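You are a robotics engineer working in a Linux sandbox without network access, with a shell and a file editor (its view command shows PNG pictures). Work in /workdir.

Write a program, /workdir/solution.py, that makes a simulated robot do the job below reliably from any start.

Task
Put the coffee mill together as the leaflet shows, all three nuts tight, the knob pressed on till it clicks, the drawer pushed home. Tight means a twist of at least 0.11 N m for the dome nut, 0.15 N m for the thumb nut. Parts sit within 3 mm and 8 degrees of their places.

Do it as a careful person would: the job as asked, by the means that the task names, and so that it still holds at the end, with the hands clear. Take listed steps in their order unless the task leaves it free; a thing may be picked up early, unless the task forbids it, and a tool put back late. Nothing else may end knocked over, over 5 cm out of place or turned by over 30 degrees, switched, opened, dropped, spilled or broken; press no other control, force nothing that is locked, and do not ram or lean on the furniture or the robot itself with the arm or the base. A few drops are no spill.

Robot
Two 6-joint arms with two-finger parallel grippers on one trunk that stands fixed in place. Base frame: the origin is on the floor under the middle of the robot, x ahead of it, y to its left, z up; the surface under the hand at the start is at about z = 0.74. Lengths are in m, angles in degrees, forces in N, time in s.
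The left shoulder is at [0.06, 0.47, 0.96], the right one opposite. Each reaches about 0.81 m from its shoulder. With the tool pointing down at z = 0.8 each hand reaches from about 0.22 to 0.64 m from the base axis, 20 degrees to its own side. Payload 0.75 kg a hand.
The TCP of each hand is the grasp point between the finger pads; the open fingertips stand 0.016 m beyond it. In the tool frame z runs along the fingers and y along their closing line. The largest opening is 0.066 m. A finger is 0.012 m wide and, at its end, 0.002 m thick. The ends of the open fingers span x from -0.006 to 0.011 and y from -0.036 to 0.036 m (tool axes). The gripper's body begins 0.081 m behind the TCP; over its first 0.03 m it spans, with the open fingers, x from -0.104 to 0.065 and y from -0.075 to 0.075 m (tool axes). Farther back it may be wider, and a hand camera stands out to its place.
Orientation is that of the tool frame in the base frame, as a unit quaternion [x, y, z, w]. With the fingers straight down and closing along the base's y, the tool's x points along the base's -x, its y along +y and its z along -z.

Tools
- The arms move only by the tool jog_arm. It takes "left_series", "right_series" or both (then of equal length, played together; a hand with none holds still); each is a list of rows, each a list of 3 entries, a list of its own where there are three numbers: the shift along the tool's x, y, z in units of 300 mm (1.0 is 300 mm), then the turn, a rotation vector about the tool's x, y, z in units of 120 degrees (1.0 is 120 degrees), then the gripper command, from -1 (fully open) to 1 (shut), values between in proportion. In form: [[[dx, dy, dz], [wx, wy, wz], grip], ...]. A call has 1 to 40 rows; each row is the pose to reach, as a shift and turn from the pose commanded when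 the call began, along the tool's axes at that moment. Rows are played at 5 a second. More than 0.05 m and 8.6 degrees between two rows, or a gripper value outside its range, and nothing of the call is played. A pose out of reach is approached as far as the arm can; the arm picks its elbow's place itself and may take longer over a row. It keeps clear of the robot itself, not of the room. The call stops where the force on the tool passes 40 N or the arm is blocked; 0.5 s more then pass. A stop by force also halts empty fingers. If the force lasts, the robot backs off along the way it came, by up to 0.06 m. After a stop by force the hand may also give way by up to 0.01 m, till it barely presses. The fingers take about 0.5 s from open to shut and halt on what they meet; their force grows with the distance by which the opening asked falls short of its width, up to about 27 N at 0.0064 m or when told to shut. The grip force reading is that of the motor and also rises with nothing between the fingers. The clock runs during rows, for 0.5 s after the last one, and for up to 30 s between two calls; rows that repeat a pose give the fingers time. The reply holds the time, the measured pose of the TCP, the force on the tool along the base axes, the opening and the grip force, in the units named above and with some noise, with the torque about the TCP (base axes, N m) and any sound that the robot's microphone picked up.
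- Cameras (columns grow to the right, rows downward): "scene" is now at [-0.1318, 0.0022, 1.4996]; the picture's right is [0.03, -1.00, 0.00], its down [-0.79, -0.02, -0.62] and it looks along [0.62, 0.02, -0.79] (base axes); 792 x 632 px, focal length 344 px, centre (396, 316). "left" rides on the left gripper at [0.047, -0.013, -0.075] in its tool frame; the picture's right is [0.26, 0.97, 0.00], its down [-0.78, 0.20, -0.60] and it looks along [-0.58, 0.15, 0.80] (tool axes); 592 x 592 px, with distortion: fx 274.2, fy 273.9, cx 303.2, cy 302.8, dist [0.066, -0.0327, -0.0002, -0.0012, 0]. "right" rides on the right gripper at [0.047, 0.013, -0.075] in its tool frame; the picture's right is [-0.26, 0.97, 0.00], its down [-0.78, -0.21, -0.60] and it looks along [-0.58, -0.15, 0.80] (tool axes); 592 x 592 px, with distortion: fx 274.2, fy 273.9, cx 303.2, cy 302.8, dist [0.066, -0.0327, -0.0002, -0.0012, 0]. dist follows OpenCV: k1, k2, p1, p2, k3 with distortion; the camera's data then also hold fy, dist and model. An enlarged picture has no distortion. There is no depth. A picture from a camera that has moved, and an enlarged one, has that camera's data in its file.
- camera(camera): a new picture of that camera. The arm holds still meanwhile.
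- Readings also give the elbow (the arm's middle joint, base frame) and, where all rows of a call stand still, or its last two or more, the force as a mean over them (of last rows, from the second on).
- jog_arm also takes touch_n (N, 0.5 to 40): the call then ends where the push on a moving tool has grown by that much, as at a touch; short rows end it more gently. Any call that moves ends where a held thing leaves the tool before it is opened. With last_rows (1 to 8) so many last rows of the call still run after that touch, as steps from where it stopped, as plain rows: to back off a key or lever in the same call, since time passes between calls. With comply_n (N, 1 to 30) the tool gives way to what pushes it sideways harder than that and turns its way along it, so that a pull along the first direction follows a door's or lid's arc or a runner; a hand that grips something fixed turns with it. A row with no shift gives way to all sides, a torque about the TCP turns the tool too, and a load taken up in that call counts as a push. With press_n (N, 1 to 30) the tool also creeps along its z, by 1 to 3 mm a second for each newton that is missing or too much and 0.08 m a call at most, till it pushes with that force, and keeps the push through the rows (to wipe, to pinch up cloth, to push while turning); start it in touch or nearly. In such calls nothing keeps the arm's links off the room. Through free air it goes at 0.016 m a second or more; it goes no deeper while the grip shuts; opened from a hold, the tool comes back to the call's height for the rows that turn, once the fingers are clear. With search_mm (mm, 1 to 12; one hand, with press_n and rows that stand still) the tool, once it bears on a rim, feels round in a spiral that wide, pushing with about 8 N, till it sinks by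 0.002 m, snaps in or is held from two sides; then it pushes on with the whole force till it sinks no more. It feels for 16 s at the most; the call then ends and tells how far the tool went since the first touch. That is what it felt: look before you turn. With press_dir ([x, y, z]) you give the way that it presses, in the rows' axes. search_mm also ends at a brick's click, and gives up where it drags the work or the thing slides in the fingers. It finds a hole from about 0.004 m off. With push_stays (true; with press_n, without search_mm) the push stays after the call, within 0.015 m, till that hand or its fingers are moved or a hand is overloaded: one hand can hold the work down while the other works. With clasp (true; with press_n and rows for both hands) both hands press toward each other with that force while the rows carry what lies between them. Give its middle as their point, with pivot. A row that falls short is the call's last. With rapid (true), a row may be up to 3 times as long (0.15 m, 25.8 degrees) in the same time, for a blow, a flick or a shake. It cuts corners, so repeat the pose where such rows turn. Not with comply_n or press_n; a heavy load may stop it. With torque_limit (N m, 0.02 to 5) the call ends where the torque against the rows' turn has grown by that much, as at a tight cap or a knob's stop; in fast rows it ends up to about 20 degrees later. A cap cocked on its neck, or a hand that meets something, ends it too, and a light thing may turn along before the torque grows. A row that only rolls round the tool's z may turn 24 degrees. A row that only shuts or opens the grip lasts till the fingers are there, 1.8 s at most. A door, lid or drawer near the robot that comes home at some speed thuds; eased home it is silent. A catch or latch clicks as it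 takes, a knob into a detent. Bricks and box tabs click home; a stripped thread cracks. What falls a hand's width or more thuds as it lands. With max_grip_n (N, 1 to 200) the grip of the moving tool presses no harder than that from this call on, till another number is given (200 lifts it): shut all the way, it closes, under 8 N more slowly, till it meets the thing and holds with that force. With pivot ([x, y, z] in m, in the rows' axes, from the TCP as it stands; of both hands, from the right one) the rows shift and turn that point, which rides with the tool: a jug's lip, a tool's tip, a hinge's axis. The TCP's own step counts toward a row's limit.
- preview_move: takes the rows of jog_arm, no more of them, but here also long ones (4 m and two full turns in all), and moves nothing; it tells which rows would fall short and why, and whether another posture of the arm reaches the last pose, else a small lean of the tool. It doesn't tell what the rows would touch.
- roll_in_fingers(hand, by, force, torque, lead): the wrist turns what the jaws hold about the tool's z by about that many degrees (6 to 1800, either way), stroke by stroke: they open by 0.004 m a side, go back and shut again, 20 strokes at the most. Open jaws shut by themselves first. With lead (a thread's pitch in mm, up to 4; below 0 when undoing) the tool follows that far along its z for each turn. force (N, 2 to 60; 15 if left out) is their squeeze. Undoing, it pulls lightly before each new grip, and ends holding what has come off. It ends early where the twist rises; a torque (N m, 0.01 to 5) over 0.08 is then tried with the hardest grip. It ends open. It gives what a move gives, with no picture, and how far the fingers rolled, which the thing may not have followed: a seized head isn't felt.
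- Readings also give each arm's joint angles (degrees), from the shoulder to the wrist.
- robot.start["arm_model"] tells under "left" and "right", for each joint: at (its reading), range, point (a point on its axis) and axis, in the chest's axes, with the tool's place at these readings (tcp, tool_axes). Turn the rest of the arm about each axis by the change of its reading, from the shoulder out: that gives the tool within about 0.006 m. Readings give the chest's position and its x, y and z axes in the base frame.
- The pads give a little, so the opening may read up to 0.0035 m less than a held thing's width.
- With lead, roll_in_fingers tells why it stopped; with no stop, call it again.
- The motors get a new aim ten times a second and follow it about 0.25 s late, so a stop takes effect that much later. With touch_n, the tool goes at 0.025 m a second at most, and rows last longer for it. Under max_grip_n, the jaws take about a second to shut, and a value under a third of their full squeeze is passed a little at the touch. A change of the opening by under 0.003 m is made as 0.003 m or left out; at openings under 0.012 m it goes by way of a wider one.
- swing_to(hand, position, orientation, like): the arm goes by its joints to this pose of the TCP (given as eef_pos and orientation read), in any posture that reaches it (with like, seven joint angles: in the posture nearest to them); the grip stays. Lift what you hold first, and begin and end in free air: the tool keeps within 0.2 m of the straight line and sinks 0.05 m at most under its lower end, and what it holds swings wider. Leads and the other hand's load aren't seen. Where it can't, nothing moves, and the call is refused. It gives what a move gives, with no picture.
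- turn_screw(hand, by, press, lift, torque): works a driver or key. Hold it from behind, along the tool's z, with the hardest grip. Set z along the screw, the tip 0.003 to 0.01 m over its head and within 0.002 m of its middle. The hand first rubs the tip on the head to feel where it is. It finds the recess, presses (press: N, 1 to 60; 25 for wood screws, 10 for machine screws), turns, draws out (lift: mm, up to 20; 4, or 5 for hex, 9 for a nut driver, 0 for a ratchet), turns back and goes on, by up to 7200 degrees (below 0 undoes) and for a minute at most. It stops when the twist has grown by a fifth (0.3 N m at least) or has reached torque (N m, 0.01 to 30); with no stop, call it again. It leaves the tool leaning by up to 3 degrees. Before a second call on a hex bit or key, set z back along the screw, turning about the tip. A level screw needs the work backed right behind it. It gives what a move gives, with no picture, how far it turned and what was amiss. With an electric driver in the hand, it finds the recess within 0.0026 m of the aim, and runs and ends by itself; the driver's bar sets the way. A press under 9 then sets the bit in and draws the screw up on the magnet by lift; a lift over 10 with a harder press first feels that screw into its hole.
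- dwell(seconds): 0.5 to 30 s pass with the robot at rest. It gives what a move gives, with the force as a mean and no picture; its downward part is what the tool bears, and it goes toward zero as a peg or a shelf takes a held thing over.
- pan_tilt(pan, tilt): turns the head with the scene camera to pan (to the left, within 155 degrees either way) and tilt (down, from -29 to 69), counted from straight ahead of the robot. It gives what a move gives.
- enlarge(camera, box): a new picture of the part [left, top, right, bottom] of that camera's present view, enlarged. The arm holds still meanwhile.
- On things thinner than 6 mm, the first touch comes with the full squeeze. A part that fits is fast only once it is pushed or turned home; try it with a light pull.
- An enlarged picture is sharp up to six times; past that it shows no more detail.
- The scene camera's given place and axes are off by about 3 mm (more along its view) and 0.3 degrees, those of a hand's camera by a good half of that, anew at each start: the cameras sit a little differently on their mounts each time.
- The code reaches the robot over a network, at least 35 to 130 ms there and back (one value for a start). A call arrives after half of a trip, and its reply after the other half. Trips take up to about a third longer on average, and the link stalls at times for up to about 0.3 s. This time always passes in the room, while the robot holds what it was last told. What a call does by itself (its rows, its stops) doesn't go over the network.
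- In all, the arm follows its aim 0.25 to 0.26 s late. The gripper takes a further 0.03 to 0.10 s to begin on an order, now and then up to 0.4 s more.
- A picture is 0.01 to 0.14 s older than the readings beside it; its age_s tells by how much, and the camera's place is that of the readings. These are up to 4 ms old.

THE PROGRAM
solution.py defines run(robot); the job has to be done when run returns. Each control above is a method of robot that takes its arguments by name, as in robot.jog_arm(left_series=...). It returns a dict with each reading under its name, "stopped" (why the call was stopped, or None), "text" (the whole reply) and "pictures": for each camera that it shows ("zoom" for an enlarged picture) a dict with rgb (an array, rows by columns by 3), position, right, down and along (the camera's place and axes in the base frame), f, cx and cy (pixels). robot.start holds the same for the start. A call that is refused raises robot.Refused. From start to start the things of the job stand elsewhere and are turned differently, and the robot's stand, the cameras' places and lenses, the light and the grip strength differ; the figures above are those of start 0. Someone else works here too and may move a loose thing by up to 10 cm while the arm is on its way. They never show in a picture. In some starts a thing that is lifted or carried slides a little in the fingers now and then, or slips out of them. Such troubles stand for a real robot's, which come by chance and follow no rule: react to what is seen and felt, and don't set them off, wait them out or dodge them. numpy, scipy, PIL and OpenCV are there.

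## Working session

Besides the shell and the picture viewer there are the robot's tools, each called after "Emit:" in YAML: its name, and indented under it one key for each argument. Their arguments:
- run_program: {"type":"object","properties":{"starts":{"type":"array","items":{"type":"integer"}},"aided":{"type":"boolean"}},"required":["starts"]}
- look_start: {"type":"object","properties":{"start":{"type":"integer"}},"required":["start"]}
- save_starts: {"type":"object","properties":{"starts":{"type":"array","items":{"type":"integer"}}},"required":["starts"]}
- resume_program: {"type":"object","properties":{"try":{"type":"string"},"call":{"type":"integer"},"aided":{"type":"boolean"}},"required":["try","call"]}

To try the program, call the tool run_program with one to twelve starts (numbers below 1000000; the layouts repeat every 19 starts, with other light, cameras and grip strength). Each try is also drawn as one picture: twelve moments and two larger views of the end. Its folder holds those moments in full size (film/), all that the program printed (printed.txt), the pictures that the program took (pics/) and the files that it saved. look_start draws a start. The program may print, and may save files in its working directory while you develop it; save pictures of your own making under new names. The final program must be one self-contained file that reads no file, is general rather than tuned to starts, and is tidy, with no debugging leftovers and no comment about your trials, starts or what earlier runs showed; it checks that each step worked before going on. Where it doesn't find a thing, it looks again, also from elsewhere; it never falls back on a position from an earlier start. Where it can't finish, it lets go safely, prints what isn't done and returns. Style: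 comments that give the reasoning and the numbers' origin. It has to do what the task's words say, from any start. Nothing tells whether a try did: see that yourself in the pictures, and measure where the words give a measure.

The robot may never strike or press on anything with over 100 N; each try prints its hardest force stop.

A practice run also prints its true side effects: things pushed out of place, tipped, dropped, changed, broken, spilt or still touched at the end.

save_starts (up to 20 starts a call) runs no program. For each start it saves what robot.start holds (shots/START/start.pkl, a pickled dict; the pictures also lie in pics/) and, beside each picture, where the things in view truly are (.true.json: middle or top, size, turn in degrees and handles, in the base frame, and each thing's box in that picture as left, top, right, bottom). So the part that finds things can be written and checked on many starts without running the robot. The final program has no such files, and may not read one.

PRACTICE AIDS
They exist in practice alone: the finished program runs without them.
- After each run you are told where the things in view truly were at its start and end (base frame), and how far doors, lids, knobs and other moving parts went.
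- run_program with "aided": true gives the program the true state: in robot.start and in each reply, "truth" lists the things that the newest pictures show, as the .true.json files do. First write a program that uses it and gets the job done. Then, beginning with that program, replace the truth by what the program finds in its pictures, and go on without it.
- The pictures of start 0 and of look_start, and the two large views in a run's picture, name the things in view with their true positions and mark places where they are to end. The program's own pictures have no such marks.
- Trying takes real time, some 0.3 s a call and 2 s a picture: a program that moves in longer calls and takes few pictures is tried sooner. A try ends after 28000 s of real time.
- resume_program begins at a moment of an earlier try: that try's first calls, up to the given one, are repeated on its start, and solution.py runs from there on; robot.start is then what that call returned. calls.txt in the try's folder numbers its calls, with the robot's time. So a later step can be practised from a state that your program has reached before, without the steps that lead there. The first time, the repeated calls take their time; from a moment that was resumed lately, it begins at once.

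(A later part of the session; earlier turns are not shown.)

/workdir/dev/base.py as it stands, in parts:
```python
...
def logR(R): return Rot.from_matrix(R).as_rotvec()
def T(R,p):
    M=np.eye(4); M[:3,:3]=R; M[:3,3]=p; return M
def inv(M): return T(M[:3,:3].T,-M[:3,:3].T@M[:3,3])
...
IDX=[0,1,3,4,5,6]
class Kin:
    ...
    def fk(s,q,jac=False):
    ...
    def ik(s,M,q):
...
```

```bash
cd /workdir && cat > dev/f9.py <<'EOF'
import sys; sys.path.insert(0,'/workdir/dev')
from base import *
start=pickle.load(open('/workdir/shots/0/start.pkl','rb'))
log=pickle.load(open('/workdir/runs/008_start0/e.pkl','rb'))
side='left'; k=Kin(start,side)
for i,l in enumerate(log):
    r=l['r']; q=np.radians(np.array(r[side+'_joint angles'])[IDX])
    qc=k.ik(l['cmd'],q); M,J=k.fk(q,True)
    w=M[:3,3]-0.2*M[:3,2]; Jw=J[:3]+np.cross(J[3:].T,w-M[:3,3]).T
    tau=Jw.T@np.array(r[side+'_wrist_force']); tw=J[3:].T@np.array(r[side+'_torque'])
    t=np.r_[tau[:3],tw[3:]]
    aim=q-t/np.array([43,265,227,10.4,37,10.4])
    A=k.fk(aim); e=(A[:3,3]-l['cmd'][:3,3])*1000; d=np.array([0.62,-0.785,0])
    D=inv(log[max(i-1,0)]['cmd'])@l['cmd']
    print(i,'row',(D[:3,3]/0.3).round(4),(np.degrees(logR(D[:3,:3]))/120).round(4),'aim-cmd',np.degrees(aim-qc).round(2),'rad %.1f tan %.1f z %.1f'%(e@d,e@[0.785,0.62,0],e[2]),'pitch %.2f'%np.degrees((aim-qc)[[1,2,4]].sum()))
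EOF
python3 dev/f9.py | sed 's/  */ /g' | head -48
```

```text
0 row [0. 0. 0.] [0. 0. 0.] aim-cmd [-0.63 0.28 -0.84 0.54 1.13 -0.11] rad -1.3 tan 4.3 z 1.7 pitch 0.57
1 row [0. 0. 0.] [-0. 0. -0.] aim-cmd [ 0.52 0.49 -1.16 0.49 1.3 0.11] rad -1.0 tan -6.8 z 1.2 pitch 0.63
2 row [0. 0. 0.] [0. 0. 0.] aim-cmd [-0.41 0.49 -1.18 0.47 1.33 0. ] rad -1.0 tan 2.5 z 1.3 pitch 0.64
3 row [0. 0. 0.] [0. 0. 0.] aim-cmd [-0.38 0.47 -1.25 0.4 1.36 0. ] rad -0.9 tan 2.4 z 1.9 pitch 0.58
4 row [0. 0. 0.] [0. 0. 0.] aim-cmd [-0.24 0.4 -1.25 0.68 1.28 0. ] rad -0.5 tan -0.0 z 2.6 pitch 0.44
5 row [ 0.0004 -0.0033 0. ] [ 0. -0. 0.0008] aim-cmd [ 0.34 0.46 -1.05 0.48 0.98 0.06] rad -0.2 tan -5.0 z 0.9 pitch 0.39
6 row [ 0.0004 -0.0033 0. ] [0. 0. 0.0008] aim-cmd [ 0.13 0.47 -0.71 0.6 0.14 -0.26] rad 1.5 tan -3.4 z -1.0 pitch -0.10
7 row [ 0.0004 -0.0033 0. ] [0. 0. 0.0008] aim-cmd [ 0.34 0.33 -0.54 0.48 -0.07 -0.25] rad 1.7 tan -5.1 z -0.5 pitch -0.27
8 row [ 0.0004 -0.0033 0. ] [0. 0. 0.0008] aim-cmd [-0.27 0.31 -0.59 0.53 0.02 -0.03] rad 1.7 tan 0.8 z 0.0 pitch -0.26
9 row [ 0.0004 -0.0033 0. ] [0. 0. 0.0008] aim-cmd [ 0.55 0.32 -0.27 0.64 -0.17 0.13] rad 1.1 tan -7.7 z -1.7 pitch -0.13
10 row [ 0.0004 -0.0033 0. ] [0. 0. 0.0008] aim-cmd [-0.25 0.27 -0.34 0.54 -0.14 -0.09] rad 1.4 tan 0.6 z -0.9 pitch -0.20
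11 row [-0.0004 0.0033 -0. ] [-0. -0. -0.0008] aim-cmd [-0.19 0.34 -0.39 0.61 0.02 -0.03] rad 0.9 tan -0.2 z -1.4 pitch -0.03
12 row [-0.0004 0.0033 -0. ] [-0. -0. -0.0008] aim-cmd [-0.1 0.46 -0.41 0.7 -0.14 -0.09] rad 1.4 tan -1.5 z -2.4 pitch -0.09
13 row [-0.0004 0.0033 -0. ] [-0. -0. -0.0008] aim-cmd [-0.36 0.08 -0.2 0.56 -0.19 -0.25] rad 1.3 tan 1.7 z 0.2 pitch -0.31
14 row [-0.0004 0.0033 -0. ] [-0. -0. -0.0008] aim-cmd [-0.21 0.33 -0.09 0.43 -0.32 -0.25] rad 1.1 tan 0.6 z -2.8 pitch -0.08
15 row [-0.0004 0.0033 -0. ] [-0. -0. -0.0008] aim-cmd [-0.42 0.47 0.12 0.42 -0.46 -0.52] rad 0.7 tan 2.7 z -5.3 pitch 0.13
16 row [-0.0004 0.0033 -0. ] [-0. -0. -0.0008] aim-cmd [-0.08 0.26 0.06 0.45 -0.38 -0.52] rad 0.8 tan -0.8 z -2.9 pitch -0.05
17 row [0.0014 0.0002 0.0133] [-0.0004 0.0033 -0. ] aim-cmd [-0.84 0.32 -0.55 -0.3 0.68 -0.1 ] rad -0.9 tan 9.3 z -0.3 pitch 0.45
18 row [0.0014 0.0002 0.0133] [-0.0004 0.0033 -0. ] aim-cmd [ 0.38 -0.11 0.57 -0.41 -0.81 -0.05] rad 0.9 tan -2.4 z -1.9 pitch -0.35
19 row [0.0014 0.0002 0.0133] [-0.0004 0.0033 -0. ] aim-cmd [-0.72 0.1 -0.34 0.38 0.66 -0.05] rad -1.2 tan 5.9 z 0.8 pitch 0.42
20 row [0.0014 0.0002 0.0133] [-0.0004 0.0033 -0. ] aim-cmd [ 0.17 0.11 -0.3 -0.45 0.32 0.18] rad -0.2 tan -0.1 z 0.4 pitch 0.13
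21 row [-0.0013 -0.0002 -0.0133] [ 0.0004 -0.0033 0. ] aim-cmd [-0.05 0.37 -0.98 -0.48 1.32 -0.19] rad -1.5 tan 2.1 z 1.5 pitch 0.72
22 row [-0.0013 -0.0002 -0.0133] [ 0.0004 -0.0033 0. ] aim-cmd [-0.75 0.85 -0.74 -0.08 0.48 0.12] rad -0.1 tan 7.7 z -4.6 pitch 0.60
23 row [-0.0013 -0.0002 -0.0133] [ 0.0004 -0.0033 0. ] aim-cmd [-0.7 0.83 -0.51 0.17 0.51 -0.32] rad -1.0 tan 6.3 z -5.6 pitch 0.84
24 row [-0.0013 -0.0002 -0.0133] [ 0.0004 -0.0033 0. ] aim-cmd [-0.54 0.91 -0.31 -0.43 0.21 -0.08] rad -0.7 tan 6.9 z -7.4 pitch 0.80
25 row [-0.0013 -0.0002 -0.0133] [ 0.0004 -0.0033 0. ] aim-cmd [-0.32 1.03 -0.1 0.39 0.09 -0.14] rad -1.0 tan 1.8 z -9.7 pitch 1.01
26 row [-0.0013 -0.0002 -0.0133] [ 0.0004 -0.0033 0. ] aim-cmd [ 0.07 1.19 -0.36 -0.53 0.55 -0.07] rad -1.8 tan 1.1 z -9.9 pitch 1.37
27 row [-0.0013 -0.0002 -0.0133] [ 0.0004 -0.0033 0. ] aim-cmd [ 0.26 0.74 0.54 -0.46 -0.86 -0.29] rad 0.4 tan -1.0 z -10.2 pitch 0.42
28 row [-0.0013 -0.0002 -0.0133] [ 0.0004 -0.0033 0. ] aim-cmd [ 0.19 0.69 0.77 0.34 -0.92 -0.46] rad -0.0 tan -3.0 z -10.9 pitch 0.54
29 row [-0.0013 -0.0002 -0.0133] [ 0.0004 -0.0033 0. ] aim-cmd [-0.35 0.88 0.15 0.7 -0.56 -0.08] rad 0.7 tan 1.1 z -9.5 pitch 0.47
30 row [-0.0013 -0.0002 -0.0133] [ 0.0004 -0.0033 0. ] aim-cmd [-0.19 1.01 0.07 0.51 -0.04 -0.41] rad -0.8 tan 0.1 z -10.4 pitch 1.03
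31 row [0.0014 0.0002 0.0133] [-0.0004 0.0033 -0. ] aim-cmd [-0.33 0.77 0.48 -0.43 -0.73 -0.36] rad 0.3 tan 4.8 z -10.2 pitch 0.52
32 row [0.0014 0.0002 0.0133] [-0.0004 0.0033 -0. ] aim-cmd [-0.35 0.66 -0.03 -0.02 0.17 -0.08] rad -1.0 tan 3.6 z -6.4 pitch 0.79
33 row [0.0014 0.0002 0.0133] [-0.0004 0.0033 -0. ] aim-cmd [-0.06 0.63 -0.69 0.23 1.08 -0.08] rad -2.0 tan -0.1 z -2.7 pitch 1.03
34 row [0.0014 0.0002 0.0133] [-0.0004 0.0033 -0. ] aim-cmd [ 0.12 0.39 -0.18 0.17 -0.32 0.03] rad 1.4 tan -1.8 z -3.0 pitch -0.10
35 row [0.0014 0.0002 0.0133] [-0.0004 0.0033 -0. ] aim-cmd [ 0.33 0.32 -0.95 -0.42 1.2 -0.03] rad -1.2 tan -1.8 z 1.8 pitch 0.56
36 row [0.0014 0.0002 0.0133] [-0.0004 0.0033 -0. ] aim-cmd [ 0.04 0.5 -1.24 -0.77 1.1 0.02] rad -0.0 tan 2.3 z 1.6 pitch 0.36
37 row [0.0029 0.0003 0.0044] [-0.0002 0.0021 -0. ] aim-cmd [-0.02 0.28 -0.63 -0.46 -0.26 0.03] rad 2.8 tan 1.9 z 0.5 pitch -0.60
38 row [0.0029 0.0003 0.0044] [-0.0002 0.0021 -0. ] aim-cmd [ 0.44 0.64 -1.23 0.21 0.9 -0.19] rad 0.5 tan -5.1 z 0.1 pitch 0.31
39 row [0.0029 0.0003 0.0044] [-0.0002 0.0021 -0. ] aim-cmd [ 0.65 0.3 -0.56 -0.64 -0.46 -0.19] rad 3.3 tan -4.3 z -0.1 pitch -0.72
40 row [0.0029 0.0003 0.0044] [-0.0002 0.0021 -0. ] aim-cmd [-0.1 0.92 -1.72 -0.12 1.61 -0.24] rad -0.5 tan 1.4 z -0.1 pitch 0.81
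41 row [0.0029 0.0003 0.0044] [-0.0002 0.0021 -0. ] aim-cmd [-0.21 0.82 -1.22 -0.34 0.49 -0.07] rad 1.8 tan 3.2 z -1.8 pitch 0.08
42 row [0.0029 0.0003 0.0044] [-0.0002 0.0021 -0. ] aim-cmd [-0.45 0.67 -1.31 -0.38 0.95 -0.24] rad 0.6 tan 5.7 z 0.2 pitch 0.31
43 row [-0.0029 -0.0003 -0.0044] [ 0.0002 -0.0021 0. ] aim-cmd [-0.94 0.88 -1.44 0.43 0.76 -0.31] rad 1.5 tan 7.8 z -1.2 pitch 0.20
44 row [-0.0029 -0.0003 -0.0044] [ 0.0002 -0.0021 0. ] aim-cmd [ 0.1 0.76 -1.16 -0.42 0.43 -0.07] rad 1.8 tan 0.5 z -1.5 pitch 0.03
45 row [-0.0029 -0.0003 -0.0044] [ 0.0002 -0.0021 0. ] aim-cmd [-0.81 0.9 -1.45 -0.55 1.37 -0.24] rad -0.7 tan 9.9 z -1.3 pitch 0.82
46 row [-0.0029 -0.0003 -0.0044] [ 0.0002 -0.0021 0. ] aim-cmd [-0.23 0.54 -0.15 0.02 -0.43 -0.02] rad 1.4 tan 2.2 z -4.6 pitch -0.03
47 row [-0.0029 -0.0003 -0.0044] [ 0.0002 -0.0021 0. ] aim-cmd [ 0.41 0.92 -1.19 0.12 1.18 -0.31] rad -1.0 tan -4.5 z -3.0 pitch 0.92
```

```bash
cd /workdir; ls; ls dev src runs; cat dev/base.py
```

```text
dev
pics
runs
shots
solution.py
src
start0
dev:
base.py
caseP.pkl
e1.py
e2.py
e3.py
e4.py
e5.pkl
e5.py
e6.py
f1.pkl
f1.py
f2.py
f3.py
f4.pkl
f4.py
f5.py
f6.py
f7.py
f8.py
f9.py
m0.png
m1.png
mont.py
viz.py

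runs:
002_start0
003_start0
004_start0
005_start0
006_start0
006_start2
006_start7
007_start0
008_start0

src:
a_geom.py
c_vision.py
import numpy as np, pickle, time, cv2
from scipy.spatial.transform import Rotation as Rot
np.set_printoptions(precision=4, suppress=True, linewidth=200)
def rv(v): return Rot.from_rotvec(v).as_matrix()
def logR(R): return Rot.from_matrix(R).as_rotvec()
def T(R,p):
    M=np.eye(4); M[:3,:3]=R; M[:3,3]=p; return M
def inv(M): return T(M[:3,:3].T,-M[:3,:3].T@M[:3,3])
DOWN=np.diag([-1.,1,-1])
def Rz(a): return rv([0,0,np.radians(a)])
def Ry(a): return rv([0,np.radians(a),0])
def Rx(a): return rv([np.radians(a),0,0])
IDX=[0,1,3,4,5,6]
class Kin:
    def __init__(s,start,side):
        m=start['arm_model'][side]
        s.q0=np.radians(np.array(m['at'])[IDX]); c=np.array(start['chest position'])
        s.pt=np.array(m['point'])[IDX]+c; s.ax=np.array(m['axis'])[IDX]; s.ax/=np.linalg.norm(s.ax,axis=1)[:,None]
        s.rng=np.radians(np.array(m['range'])[IDX])
        R=Rot.from_matrix(np.array(m['tool_axes']).T).as_matrix()
        s.T0=T(R,np.array(m['tcp'])+c)
    def fk(s,q,jac=False):
        M=np.eye(4); A=[];P=[]
        for i in range(6):
            A.append(M[:3,:3]@s.ax[i]); P.append(M[:3,:3]@s.pt[i]+M[:3,3])
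            R=rv(s.ax[i]*(q[i]-s.q0[i])); M=M@T(R,s.pt[i]-R@s.pt[i])
        M=M@s.T0
        if not jac: return M
        A=np.array(A);P=np.array(P)
        return M,np.vstack([np.cross(A,M[:3,3]-P).T,A.T])
    def ik(s,M,q):
        q=q.copy()
        for _ in range(60):
            F,J=s.fk(q,True)
            e=np.r_[M[:3,3]-F[:3,3],logR(M[:3,:3]@F[:3,:3].T)]
            if np.abs(e).max()<1e-7: break
            d=np.linalg.solve(J.T@J+1e-6*np.eye(6),J.T@e)
            q+=d*min(1,0.4/np.abs(d).max())
        return q
class Arm:
    def __init__(s,robot,side,log):
        s.robot=robot; s.side=side; s.kin=Kin(robot.start,side) if 'arm_model' in robot.start else None
        s.log=log; s.grip=-1; s.note(robot.start); s.cmd=s.pose.copy()
    def note(s,r):
        s.r=r
        s.pose=T(Rot.from_quat(r[s.side+'_orientation']).as_matrix(),r[s.side+'_eef_pos'])
        s.q=np.radians(np.array(r[s.side+'_joint angles'])[IDX]); s.f=np.array(r[s.side+'_wrist_force'])
    def rows(s,poses,grip=None):
        if grip is not None: s.grip=grip
        I=inv(s.cmd); out=[]
        for M in poses:
            D=I@M
            out.append([(D[:3,3]/0.3).tolist(),(np.degrees(logR(D[:3,:3]))/120).tolist(),float(s.grip)])
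        return out
    def play(s,poses,grip=None,**kw):
        r=s.robot.jog_arm(**{s.side+'_series':s.rows(poses,grip)},**kw)
        s.cmd=poses[-1].copy(); s.note(r)
        s.log.append(dict(side=s.side,cmd=s.cmd.copy(),r={k:v for k,v in r.items() if k!='pictures'}))
        return r
    def line(s,M,step=0.03,ang=7,A=None):
        A=s.cmd if A is None else A
        w=logR(M[:3,:3]@A[:3,:3].T); d=M[:3,3]-A[:3,3]
        n=int(max(1,np.ceil(np.linalg.norm(d)/step),np.ceil(np.degrees(np.linalg.norm(w))/ang)))
        return [T(rv(w*k/n)@A[:3,:3],A[:3,3]+d*k/n) for k in range(1,n+1)]
    def go(s,M,step=0.03,hold=0,**kw):
        L=s.line(M,step)+[M]*hold
        for i in range(0,len(L),40): r=s.play(L[i:i+40],**kw)
        return r
    def err(s):
        return np.r_[(s.pose[:3,3]-s.cmd[:3,3])*1000,np.degrees(logR(s.pose[:3,:3]@s.cmd[:3,:3].T))]
def campose(c): return T(Rot.from_matrix(np.array([c['right'],c['down'],c['along']]).T).as_matrix(),np.array(c['position']))
def proj(c,X,C=None):
    C=campose(c) if C is None else C
    Y=(np.atleast_2d(X)-C[:3,3])@C[:3,:3]; x=Y[:,0]/Y[:,2]; y=Y[:,1]/Y[:,2]
    if 'dist' in c and c['dist'] is not None:
        k1,k2,p1,p2,k3=c['dist']; r=x*x+y*y; g=1+k1*r+k2*r*r+k3*r**3
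        x,y=x*g+2*p1*x*y+p2*(r+2*x*x), y*g+p1*(r+2*y*y)+2*p2*x*y
    return np.c_[c['f']*x+c['cx'],c.get('fy',c['f'])*y+c['cy']]
def truth_of(r):
    d={}
    for t in r['truth']:
        n=t['name']
        if n in d: n+='2'
        d[n]=t
    return d
```

```bash
cd /workdir; cat src/a_geom.py src/c_vision.py; cat dev/viz.py dev/f1.py dev/mont.py
```

```text
import cv2
import numpy as np
from scipy.optimize import least_squares
from scipy.spatial import ConvexHull
from scipy.spatial.transform import Rotation

MM = 0.001
DEG = np.pi / 180
UP = np.array([0.0, 0.0, 1.0])


# ---------------------------------------------------------------- geometry

def rot(vector):
    """Rotation matrix of a rotation vector."""
    return cv2.Rodrigues(np.asarray(vector, float))[0]


def rotvec(matrix):
    return Rotation.from_matrix(matrix[:3, :3]).as_rotvec()


def pose(rotation=None, position=(0, 0, 0)):
    out = np.eye(4)
    if rotation is not None:
        out[:3, :3] = rotation[:3, :3]
    out[:3, 3] = position
    return out


def shift(x=0.0, y=0.0, z=0.0):
    return pose(None, (x, y, z))


def spin(x=0.0, y=0.0, z=0.0):
    return pose(rot((x, y, z)))


def twist(six):
    """Pose from three shifts and a rotation vector."""
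    return pose(rot(six[3:6]), six[:3])


def inv(p):
    return pose(p[:3, :3].T, -p[:3, :3].T @ p[:3, 3])


def carry(p, points):
    return np.asarray(points) @ p[:3, :3].T + p[:3, 3]


def nudged(p, six):
    """The pose shifted, and turned about its own origin, along the base axes."""
    return pose(rot(six[3:6]) @ p[:3, :3], p[:3, 3] + six[:3])


def offset(a, b):
    """The six numbers that nudge pose a into pose b."""
    return np.r_[b[:3, 3] - a[:3, 3], rotvec(b[:3, :3] @ a[:3, :3].T)]


def norm(v):
    return float(np.linalg.norm(v))


def unit(v):
    return np.asarray(v, float) / max(norm(v), 1e-12)


def wrap(angle, period=2 * np.pi):
    return (angle + period / 2) % period - period / 2


def yaw_of(p):
    return float(np.arctan2(p[1, 0], p[0, 0]))


def standing(x, y, z, yaw=0.0):
    return shift(x, y, z) @ spin(z=yaw)


# ---------------------------------------------------------------- shapes

class Shape:
    """Wire model of a thing: its edges, and convex solids that tell what it hides.

    The builders take millimetres; everything is kept in metres."""

    def __init__(self, step=1.0):
        self.step = step
        self.points = np.zeros((0, 3))
        self.tangents = np.zeros((0, 3))
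        self.frusta = []
        self.solids = []
        self.corners = np.zeros((0, 3))

    def _add(self, points, tangents):
        self.points = np.vstack([self.points, points * MM])
        self.tangents = np.vstack([self.tangents, tangents])
        return self

    def line(self, a, b):
        a, b = np.array(a, float), np.array(b, float)
        n = max(2, int(norm(b - a) / self.step))
        t = (np.arange(n)[:, None] + 0.5) / n
        return self._add(a + t * (b - a), np.tile(unit(b - a), (n, 1)))

    def loop(self, corners):
        for a, b in zip(corners, corners[1:] + corners[:1]):
            self.line(a, b)
        return self

    def rectangle(self, x0, x1, y0, y1, z):
        return self.loop([(x0, y0, z), (x1, y0, z), (x1, y1, z), (x0, y1, z)])

    def circle(self, radius, z, at=(0, 0)):
        a = np.linspace(0, 2 * np.pi, max(16, int(2 * np.pi * radius / self.step)), endpoint=False)
        ring = np.c_[at[0] + radius * np.cos(a), at[1] + radius * np.sin(a), np.full_like(a, z)]
        return self._add(ring, np.c_[-np.sin(a), np.cos(a), 0 * a])

    def solid(self, corners):
        corners = np.array(corners, float) * MM
        self.solids.append(np.unique(ConvexHull(corners).equations.round(6), axis=0))
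        self.corners = np.vstack([self.corners, corners])
        return self

    def block(self, x0, x1, y0, y1, z0, z1):
        return self.solid([(x, y, z) for x in (x0, x1) for y in (y0, y1) for z in (z0, z1)])

    def box(self, x0, x1, y0, y1, z0, z1):
        self.rectangle(x0, x1, y0, y1, z0).rectangle(x0, x1, y0, y1, z1)
        for x in (x0, x1):
            for y in (y0, y1):
                self.line((x, y, z0), (x, y, z1))
        return self.block(x0, x1, y0, y1, z0, z1)

    def drum(self, r0, z0, r1, z1, at=(0, 0), rims=(True, True)):
        """A cylinder or a cut cone about a line along z."""
        for radius, z, drawn in ((r0, z0, rims[0]), (r1, z1, rims[1])):
            if drawn:
                self.circle(radius, z, at)
        self.frusta.append(np.array([r0, z0, r1, z1, *at]) * MM)
        a = np.linspace(0, 2 * np.pi, 20, endpoint=False)
        return self.solid([(at[0] + r * np.cos(t), at[1] + r * np.sin(t), z)
                           for r, z in ((r0, z0), (r1, z1)) for t in a])

    def outline(self, eye):
        """Points and tangents of the edges, with the flanks of round parts as seen from eye."""
        points, tangents = [self.points], [self.tangents]
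        for r0, z0, r1, z1, x, y in self.frusta:
            dx, dy = eye[0] - x, eye[1] - y
            cosine = (r0 + (r1 - r0) * (eye[2] - z0) / (z1 - z0)) / max(np.hypot(dx, dy), 1e-9)
            if abs(cosine) < 1:
                n = max(2, int((z1 - z0) / (self.step * MM)))
                t = (np.arange(n)[:, None] + 0.5) / n
                for a in np.arctan2(dy, dx) + np.array([-1, 1]) * np.arccos(cosine):
                    low = np.array([x + r0 * np.cos(a), y + r0 * np.sin(a), z0])
                    high = np.array([x + r1 * np.cos(a), y + r1 * np.sin(a), z1])
                    points.append(low + t * (high - low))
                    tangents.append(np.tile(unit(high - low), (n, 1)))
        return np.vstack(points), np.vstack(tangents)

    def hides(self, eye, points, margin=-0.15 * MM):
        """Which points lie behind one of the solids, grown by margin, as seen from eye."""
        hidden = np.zeros(len(points), bool)
        for planes in self.solids:
            outside = planes[:, :3] @ eye + planes[:, 3] - margin
            rate = (points - eye) @ planes[:, :3].T
            t = -outside / np.where(np.abs(rate) < 1e-12, 1e-12, rate)
            enter = np.where(rate < 0, t, 0).max(1)
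            leave = np.where(rate >= 0, t, 1).min(1)
            hidden |= enter < np.minimum(leave, 1)
        return hidden


# ---------------------------------------------------------------- pictures

class Picture:
    """A picture without distortion, with the camera's pose as it was given."""

    def __init__(self, data):
        self.rgb = np.ascontiguousarray(data["rgb"])
        self.f, self.centre = data["f"], np.array([data["cx"], data["cy"]], float)
        if data.get("dist") is not None:
            lens = np.array([[self.f, 0, self.centre[0]], [0, data["fy"], self.centre[1]], [0, 0, 1]])
            ideal = np.array([[self.f, 0, self.centre[0]], [0, self.f, self.centre[1]], [0, 0, 1]])
            self.rgb = cv2.undistort(self.rgb, lens, np.array(data["dist"]), None, ideal)
        # The given centre counts from the picture's corner, array indices from the first pixel's middle.
        self.centre = self.centre - 0.5
        axes = np.array([data["right"], data["down"], data["along"]]).T
        self.given = pose(Rotation.from_matrix(axes).as_matrix(), data["position"])
        self.size = np.array(self.rgb.shape[1::-1])
        self._slopes = self._maps = None

    def pixels(self, points):
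        """Pixels of points that are given in the camera's frame."""
        return self.f * points[..., :2] / np.maximum(points[..., 2:], 1e-3) + self.centre

    def rays(self, pixels):
        flat = (np.asarray(pixels, float) - self.centre) / self.f
        return np.concatenate([flat, np.ones_like(flat[..., :1])], -1)

    def slopes(self):
        """Colour gradients along x and y, in units of the picture's grain."""
        if self._slopes is None:
            # A logarithm makes an edge in the shade count like one in the light.
            smooth = np.log(cv2.GaussianBlur(self.rgb.astype(np.float32), (0, 0), 1.0) + 25)
            grey = smooth.mean(2, keepdims=True)
            smooth = grey + 1.5 * (smooth - grey)
            gx, gy = cv2.Scharr(smooth, -1, 1, 0) / 32, cv2.Scharr(smooth, -1, 0, 1) / 32
            grain = max(np.median(np.sqrt((gx ** 2 + gy ** 2).sum(2))), 0.004)
            self._slopes = gx / grain, gy / grain
        return self._slopes

    def edge_maps(self, blur):
        """For eight directions, how surely an edge with that normal runs near each pixel."""
        if self._maps is None:
            gx, gy = self.slopes()
            across = [np.sqrt(((gx * np.cos(a) + gy * np.sin(a)) ** 2).sum(2))
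                      for a in np.arange(8, dtype=np.float32) * np.pi / 8]
            net = [np.maximum(across[k] - 1.2 * across[(k + 4) % 8] - 0.7, 0) for k in range(8)]
            self._maps = {0: np.array([n / (n + 3) for n in net], np.float32)}
        if blur not in self._maps:
            disc = cv2.getStructuringElement(cv2.MORPH_ELLIPSE, (2 * (blur // 2) + 1,) * 2)
            self._maps[blur] = np.array([cv2.GaussianBlur(cv2.dilate(m, disc), (0, 0), blur / 2)
                                         for m in self._maps[0]])
        return self._maps[blur]

    def profiles(self, pixels, normals, reach):
        """Edge strength along each normal, in half pixels from -reach to reach."""
        along = np.arange(-reach, reach + 0.25, 0.5)
        tangents = normals[:, ::-1] * [-1, 1]
        total = 0
        for side in (-2, 0, 2):
            at = (pixels + side * tangents)[:, None] + along[None, :, None] * normals[:, None]
            at = at.astype(np.float32)
            gx, gy = (cv2.remap(g, at[..., 0], at[..., 1], cv2.INTER_LINEAR) for g in self.slopes())
            total = total + gx * normals[:, None, :1] + gy * normals[:, None, 1:]
        return along, np.sqrt((total ** 2).sum(2)) / 3


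# ---------------------------------------------------------------- fitting

class Sight:
    """One shape in one picture. place(x) gives the shape's pose in the camera's frame for the
    unknowns x; screens lists (shape, place, margin) of the things that may hide it."""

    def __init__(self, picture, shape, place, screens=(), most=400):
        self.picture, self.shape, self.place, self.screens, self.most = picture, shape, place, screens, most
        self.support = 0.0

    def sample(self, x):
        """Choose the edge points that are in view for the unknowns x."""
        here = self.place(x)
        eye = inv(here)[:3, 3]
        points, tangents = self.shape.outline(eye)
        seen = carry(here, points)
        pixels = self.picture.pixels(seen)
        keep = (seen[:, 2] > 0.02) & (pixels > 4).all(1) & (pixels < self.picture.size - 5).all(1)
        keep[keep] = ~self.shape.hides(eye, points[keep])
        for shape, place, margin in self.screens:
            back = inv(place(x))
            keep[keep] = ~shape.hides(back[:3, 3], carry(back, seen[keep]), margin)
        index = np.flatnonzero(keep)
        # Points closer than 3 px tell the same thing twice.
        length = np.linalg.norm(self.picture.pixels(carry(here, points[index] + tangents[index] * MM))
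                                - pixels[index], axis=1) * self.shape.step
        spacing = max(3.0, length.sum() / self.most)
        count = np.floor(np.cumsum(np.minimum(length / spacing, 1)) + 1e-6)
        index = index[np.diff(count, prepend=0) > 0]
        self.index = index
        self.points, self.tangents = points[index], tangents[index]

    def linearise(self, x, spread):
        """Pixels, normals, and the pixels' change for one spread of each unknown."""
        here = self.place(x)
        pixels = self.picture.pixels(carry(here, self.points))
        along = self.picture.pixels(carry(here, self.points + self.tangents * 1e-4)) - pixels
        normals = along[:, ::-1] * [1, -1] / (np.linalg.norm(along, axis=1, keepdims=True) + 1e-12)
        rates = [self.picture.pixels(carry(self.place(x + 0.01 * step), self.points)) - pixels
                 for step in np.diag(spread)]
        return pixels, normals, np.stack(rates, -1) * 100


def search(sights, x, spread, tries=3000):
    """Coarse fit: draw guesses around x, keep those whose edges meet the picture's, draw closer."""
    rng = np.random.default_rng(0)
    parts = []
    for sight in sights:
        most, sight.most = sight.most, 150
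        sight.sample(x)
        sight.most = most
        if len(sight.points):
            pixels, normals, rates = sight.linearise(x, spread)
            bins = np.round(np.arctan2(normals[:, 1], normals[:, 0]) / (np.pi / 8)).astype(int) % 8
            parts.append((sight.picture, pixels, bins, rates.astype(np.float32)))
    if not parts:
        return x
    moment = sum(np.einsum("nik,nil->kl", r, r) for *_, r in parts) / sum(len(r) for *_, r in parts)
    guesses = rng.normal(size=(tries, len(x))) * 1.2
    first = np.sqrt(np.trace(moment)) / 5
    for blur in [b for b in (16, 8, 4) if b <= 1.5 * first] + [2, 2, 0]:
        score = -0.004 * (guesses ** 2).sum(1)
        for picture, pixels, bins, rates in parts:
            at = np.rint(pixels + np.einsum("nik,gk->gni", rates, guesses.astype(np.float32))).astype(int)
            at = np.clip(at, 0, picture.size - 1)
            score += picture.edge_maps(blur)[bins, at[..., 1], at[..., 0]].sum(1) / sum(len(p[1]) for p in parts)
        best = guesses[np.argsort(-score)[:tries // 30]]
        # New guesses move the edges by about half the blur, and far more in ways that hardly move them.
        scatter = np.linalg.inv(moment * len(x) / max(blur * 0.7, 1.2) ** 2 + np.eye(len(x)) * 4)
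        guesses = np.repeat(best, 30, 0)
        guesses[np.arange(len(guesses)) % 30 > 0] += rng.multivariate_normal(
            np.zeros(len(x)), scatter, len(best) * 29, method="cholesky")
    return x + best[0] * spread


def refine(sights, x, spread, prior=None, reaches=(5, 4, 3, 2, 2, 1.5)):
    """Fine fit: pull each edge point to the likeliest edge on its normal, by robust least squares.
    Returns the unknowns and their covariance, and leaves in each sight the share of its
    points that found an edge."""
    prior = np.zeros(len(x)) if prior is None else prior
    for reach in reaches:
        matrix, vector = np.eye(len(x)), (prior - x) / spread
        for sight in sights:
            sight.sample(x)
            sight.support = 0.0
            if len(sight.points) < 4:
                continue
            pixels, normals, rates = sight.linearise(x, spread)
            along, strength = sight.picture.profiles(pixels, normals, 2 * reach)
            left, middle, right = strength[:, :-2], strength[:, 1:-1], strength[:, 2:]
            merit = np.where((middle >= left) & (middle > right), np.maximum(middle - 1.2, 0), 0)
            merit = merit / (merit + 3) * np.exp(-0.5 * (along[1:-1] / reach) ** 2)
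            pick = (np.arange(len(merit)), merit.argmax(1))
            bend = np.minimum(left[pick] - 2 * middle[pick] + right[pick], -1e-6)
            error = along[1:-1][pick[1]] + np.clip(0.25 * (left[pick] - right[pick]) / bend, -0.3, 0.3)
            weight = merit[pick] / (1 + (2 * error / reach) ** 2)
            sight.support = float(np.mean((merit[pick] > 0.15) & (np.abs(error) < 2)))
            sight.found = pixels + error[:, None] * normals, weight
            # Neighbours err alike, so a point counts as a measure good to only about 3 px.
            rows = np.einsum("ni,nik->nk", normals, rates) / 3
            matrix += rows.T @ (rows * weight[:, None])
            vector += rows.T @ (weight * error / 3)
        x = x + np.linalg.solve(matrix, vector) * spread
    return x, np.linalg.inv(matrix) * np.outer(spread, spread)


def fit(sights, spread):
    spread = np.asarray(spread, float)
    return refine(sights, search(sights, np.zeros(len(spread)), spread), spread)
import sys,pickle,time
sys.path.insert(0,'/workdir/dev')
from mont import mont
for f in ['a_geom','c_vision']: exec(open(f'/workdir/src/{f}.py').read())
np.set_printoptions(precision=4, suppress=True, linewidth=200)
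def draw(sights,x,im=None,k=1,col=(0,255,0)):
    im=cv2.resize(sights[0].picture.rgb,None,fx=k,fy=k,interpolation=cv2.INTER_CUBIC) if im is None else im
    for s in sights:
        s.sample(x)
        for u in s.picture.pixels(carry(s.place(x),s.points)):
            v=np.rint((u+0.5)*k-0.5).astype(int); im[max(v[1],0):v[1]+1+(k>1),max(v[0],0):v[0]+1+(k>1)]=col
    return im
def bundle(make,P,free,groups,iters=5,reach=(3,2.5,2,1.5,1.5,1.5,1.5,1.5),sig=2.0):
    """groups: list of [sights, x, spread]; fits shape params + x of each group"""
    P=dict(P); P0=dict(P)
    for it in range(iters):
        sh=make(P); pert=[make({**P,k:P[k]+1e-4}) for k in free]
        H=np.eye(len(free))/sig**2; b=np.array([P0[k]-P[k] for k in free])/sig**2
        for g in groups:
            sights,x,sp=g; sp=np.asarray(sp,float)
            for s in sights: s.shape=sh
            x,_=refine(sights,x,sp,reaches=(reach[it],)*2); g[1]=x
            A=np.eye(len(x)); a=-x/sp; B=np.zeros((len(x),len(free)))
            for s in sights:
                if s.support==0: continue
                found,w=s.found; here=s.place(x); eye=inv(here)[:3,3]
                px,n,rates=s.linearise(x,sp); e=((found-px)*n).sum(1)
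                p0=sh.outline(eye)[0]; D=[]
                for q in pert:
                    p1=q.outline(eye)[0]
                    if len(p1)!=len(p0): D.append(np.zeros(len(px))); continue
                    D.append(((s.picture.pixels(carry(here,p1[s.index]))-s.picture.pixels(carry(here,p0[s.index])))*n).sum(1)/1e-4)
                D=np.array(D).T/3; Jx=np.einsum('ni,nik->nk',n,rates)/3; e=e/3
                A+=Jx.T@(Jx*w[:,None]); a+=Jx.T@(w*e); B+=Jx.T@(D*w[:,None]); H+=D.T@(D*w[:,None]); b+=D.T@(w*e)
            H-=B.T@np.linalg.solve(A,B); b-=B.T@np.linalg.solve(A,a)
        d=np.linalg.solve(H,b)
        for k,v in zip(free,d): P[k]+=float(np.clip(v,-1,1))
    sd=np.sqrt(np.diag(np.linalg.inv(H)))
    print(' '.join(f'{k}={P[k]:.2f}({s:.2f})' for k,s in zip(free,sd)))
    return P
exec(open('/workdir/dev/viz.py').read())
P0=dict(tx=86,ty=66,tz=80,tb=72,rec=23.75,rd=72,inn=16,bz=70,br=10,bh=4.8,bx=88,by=68,bt=8,wx=82,wy=62,ow=29,oz=43,sz=93,sx=70)
def make_case(p):
    s=Shape(1.5); g=lambda k:p[k]
    s.box(-g('tx'),g('tx'),-g('ty'),g('ty'),g('tb'),g('tb')+0.01); s.solids=[]; s.points=s.points[:0]; s.tangents=s.tangents[:0]
    tx,ty,r,n=g('tx'),g('ty'),g('rec'),g('inn')
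    s.rectangle(-tx,tx,-ty,ty,g('tz')).rectangle(-tx,tx,-ty,ty,g('tb')).rectangle(-r,r,-r,r,g('tz')).rectangle(-n,n,-n,n,g('rd'))
    s.block(-tx,-r,-ty,ty,g('tb'),g('tz')).block(r,tx,-ty,ty,g('tb'),g('tz')).block(-r-1,r+1,-ty,-r,g('tb'),g('tz')).block(-r-1,r+1,r,ty,g('tb'),g('tz'))
    s.circle(g('br'),g('bz'))
    s.block(-g('wx'),g('wx'),-g('wy'),g('wy'),g('bt'),g('bz')-1)
    for x in (-1,1):
        s.block(min(x*n,x*g('wx')),max(x*n,x*g('wx')),-g('wy'),g('wy'),g('bz')-2,g('rd'))
        s.block(-g('wx'),g('wx'),min(x*n,x*g('wy')),max(x*n,x*g('wy')),g('bz')-2,g('rd'))
        s.drum(3,g('tz'),3,g('sz')-1,at=(x*g('sx'),0),rims=(True,False)); s.circle(2.1,g('sz'),(x*g('sx'),0))
        for y in (-1,1): s.line((x*g('wx'),y*g('wy'),g('bt')),(x*g('wx'),y*g('wy'),g('tb')))
    s.rectangle(-g('bx'),g('bx'),-g('by'),g('by'),g('bt')).rectangle(-g('bx'),g('bx'),-g('by'),g('by'),0.5).block(-g('bx'),g('bx'),-g('by'),g('by'),0,g('bt'))
    o=g('ow'); s.loop([(-o,-g('wy'),g('bt')),(-o,-g('wy'),g('oz')),(o,-g('wy'),g('oz')),(o,-g('wy'),g('bt'))])
    return s
def fingers():
    s=Shape()
    for y in (-1,1):
        s.solid([(x,y*v,16) for x in (-6,6) for v in (33,36)]+[(x,y*v,-60) for x in (-30,30) for v in (33,55)])
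    return s
def tool_of(r,side): return pose(Rotation.from_quat(r[side+'_orientation']).as_matrix(),r[side+'_eef_pos'])
if __name__=='__main__':
    case=make_case(P0); F=fingers()
    out={}
    for st in [0,2,7]:
        start,log,pics=pickle.load(open(f'/workdir/runs/006_start{st}/e.pkl','rb'))
        t=[t for t in start['truth'] if t['name']=='mill case'][0]
        W=standing(*t['centre'][:2],0.74,t['yaw']*DEG)
        ims=[];res=[]
        for p in pics[1:]:
            pic=Picture(p['c']); t0=time.time()
            if p['side']=='scene':
                s=Sight(pic,case,lambda x:inv(pic.given)@nudged(W,np.r_[x[:3],0,0,x[3]])); sp=[.006,.006,.003,.02]
                x,cov=fit([s],sp); print('scene',x,s.support); ims.append(draw([s],x)); continue
            p['r']=[l for l in log if l['side']==p['side'] and np.allclose(l['cmd'],p['cmd'])][0]['r']
            tool=tool_of(p['r'],p['side']); mount=inv(tool)@pic.given
            s=Sight(pic,case,lambda x:inv(nudged(tool,x)@mount)@W,[(F,lambda x:inv(mount),0.002)])
            x,cov=fit([s],[.006]*3+[.05]*3)
            print(p['side'],(x[:3]*1000).round(1),(x[3:]/DEG).round(2),round(s.support,2),(mount[:3,3]*1000).round(1),round(time.time()-t0,1),p['r'][p['side']+'_joint angles']) if st==0 else 0
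            ims.append(draw([s],x)); res.append((p,x,s.support))
        out[st]=(W,res)
        if st==0: mont(ims[:12],'/workdir/dev/m0.png',4,450)
    pickle.dump(out,open('/workdir/dev/f1.pkl','wb'))
import sys,pickle
from PIL import Image, ImageDraw
def mont(ims,out,cols=3,size=None,tags=None,rot=False):
    ims=[Image.fromarray(i) if not isinstance(i,Image.Image) else i for i in ims]
    if rot: ims=[i.rotate(180) for i in ims]
    w,h=(size,size) if size else ims[0].size
    W=Image.new('RGB',(cols*w,((len(ims)+cols-1)//cols)*h))
    for i,im in enumerate(ims):
        im=im.copy()
        if size: 
            k=size/max(im.size); im=im.resize((int(im.size[0]*k),int(im.size[1]*k)),Image.LANCZOS)
        if tags: ImageDraw.Draw(im).text((3,3),str(tags[i]),fill=(255,0,255))
        W.paste(im,((i%cols)*w,(i//cols)*h))
    W.save(out)
```

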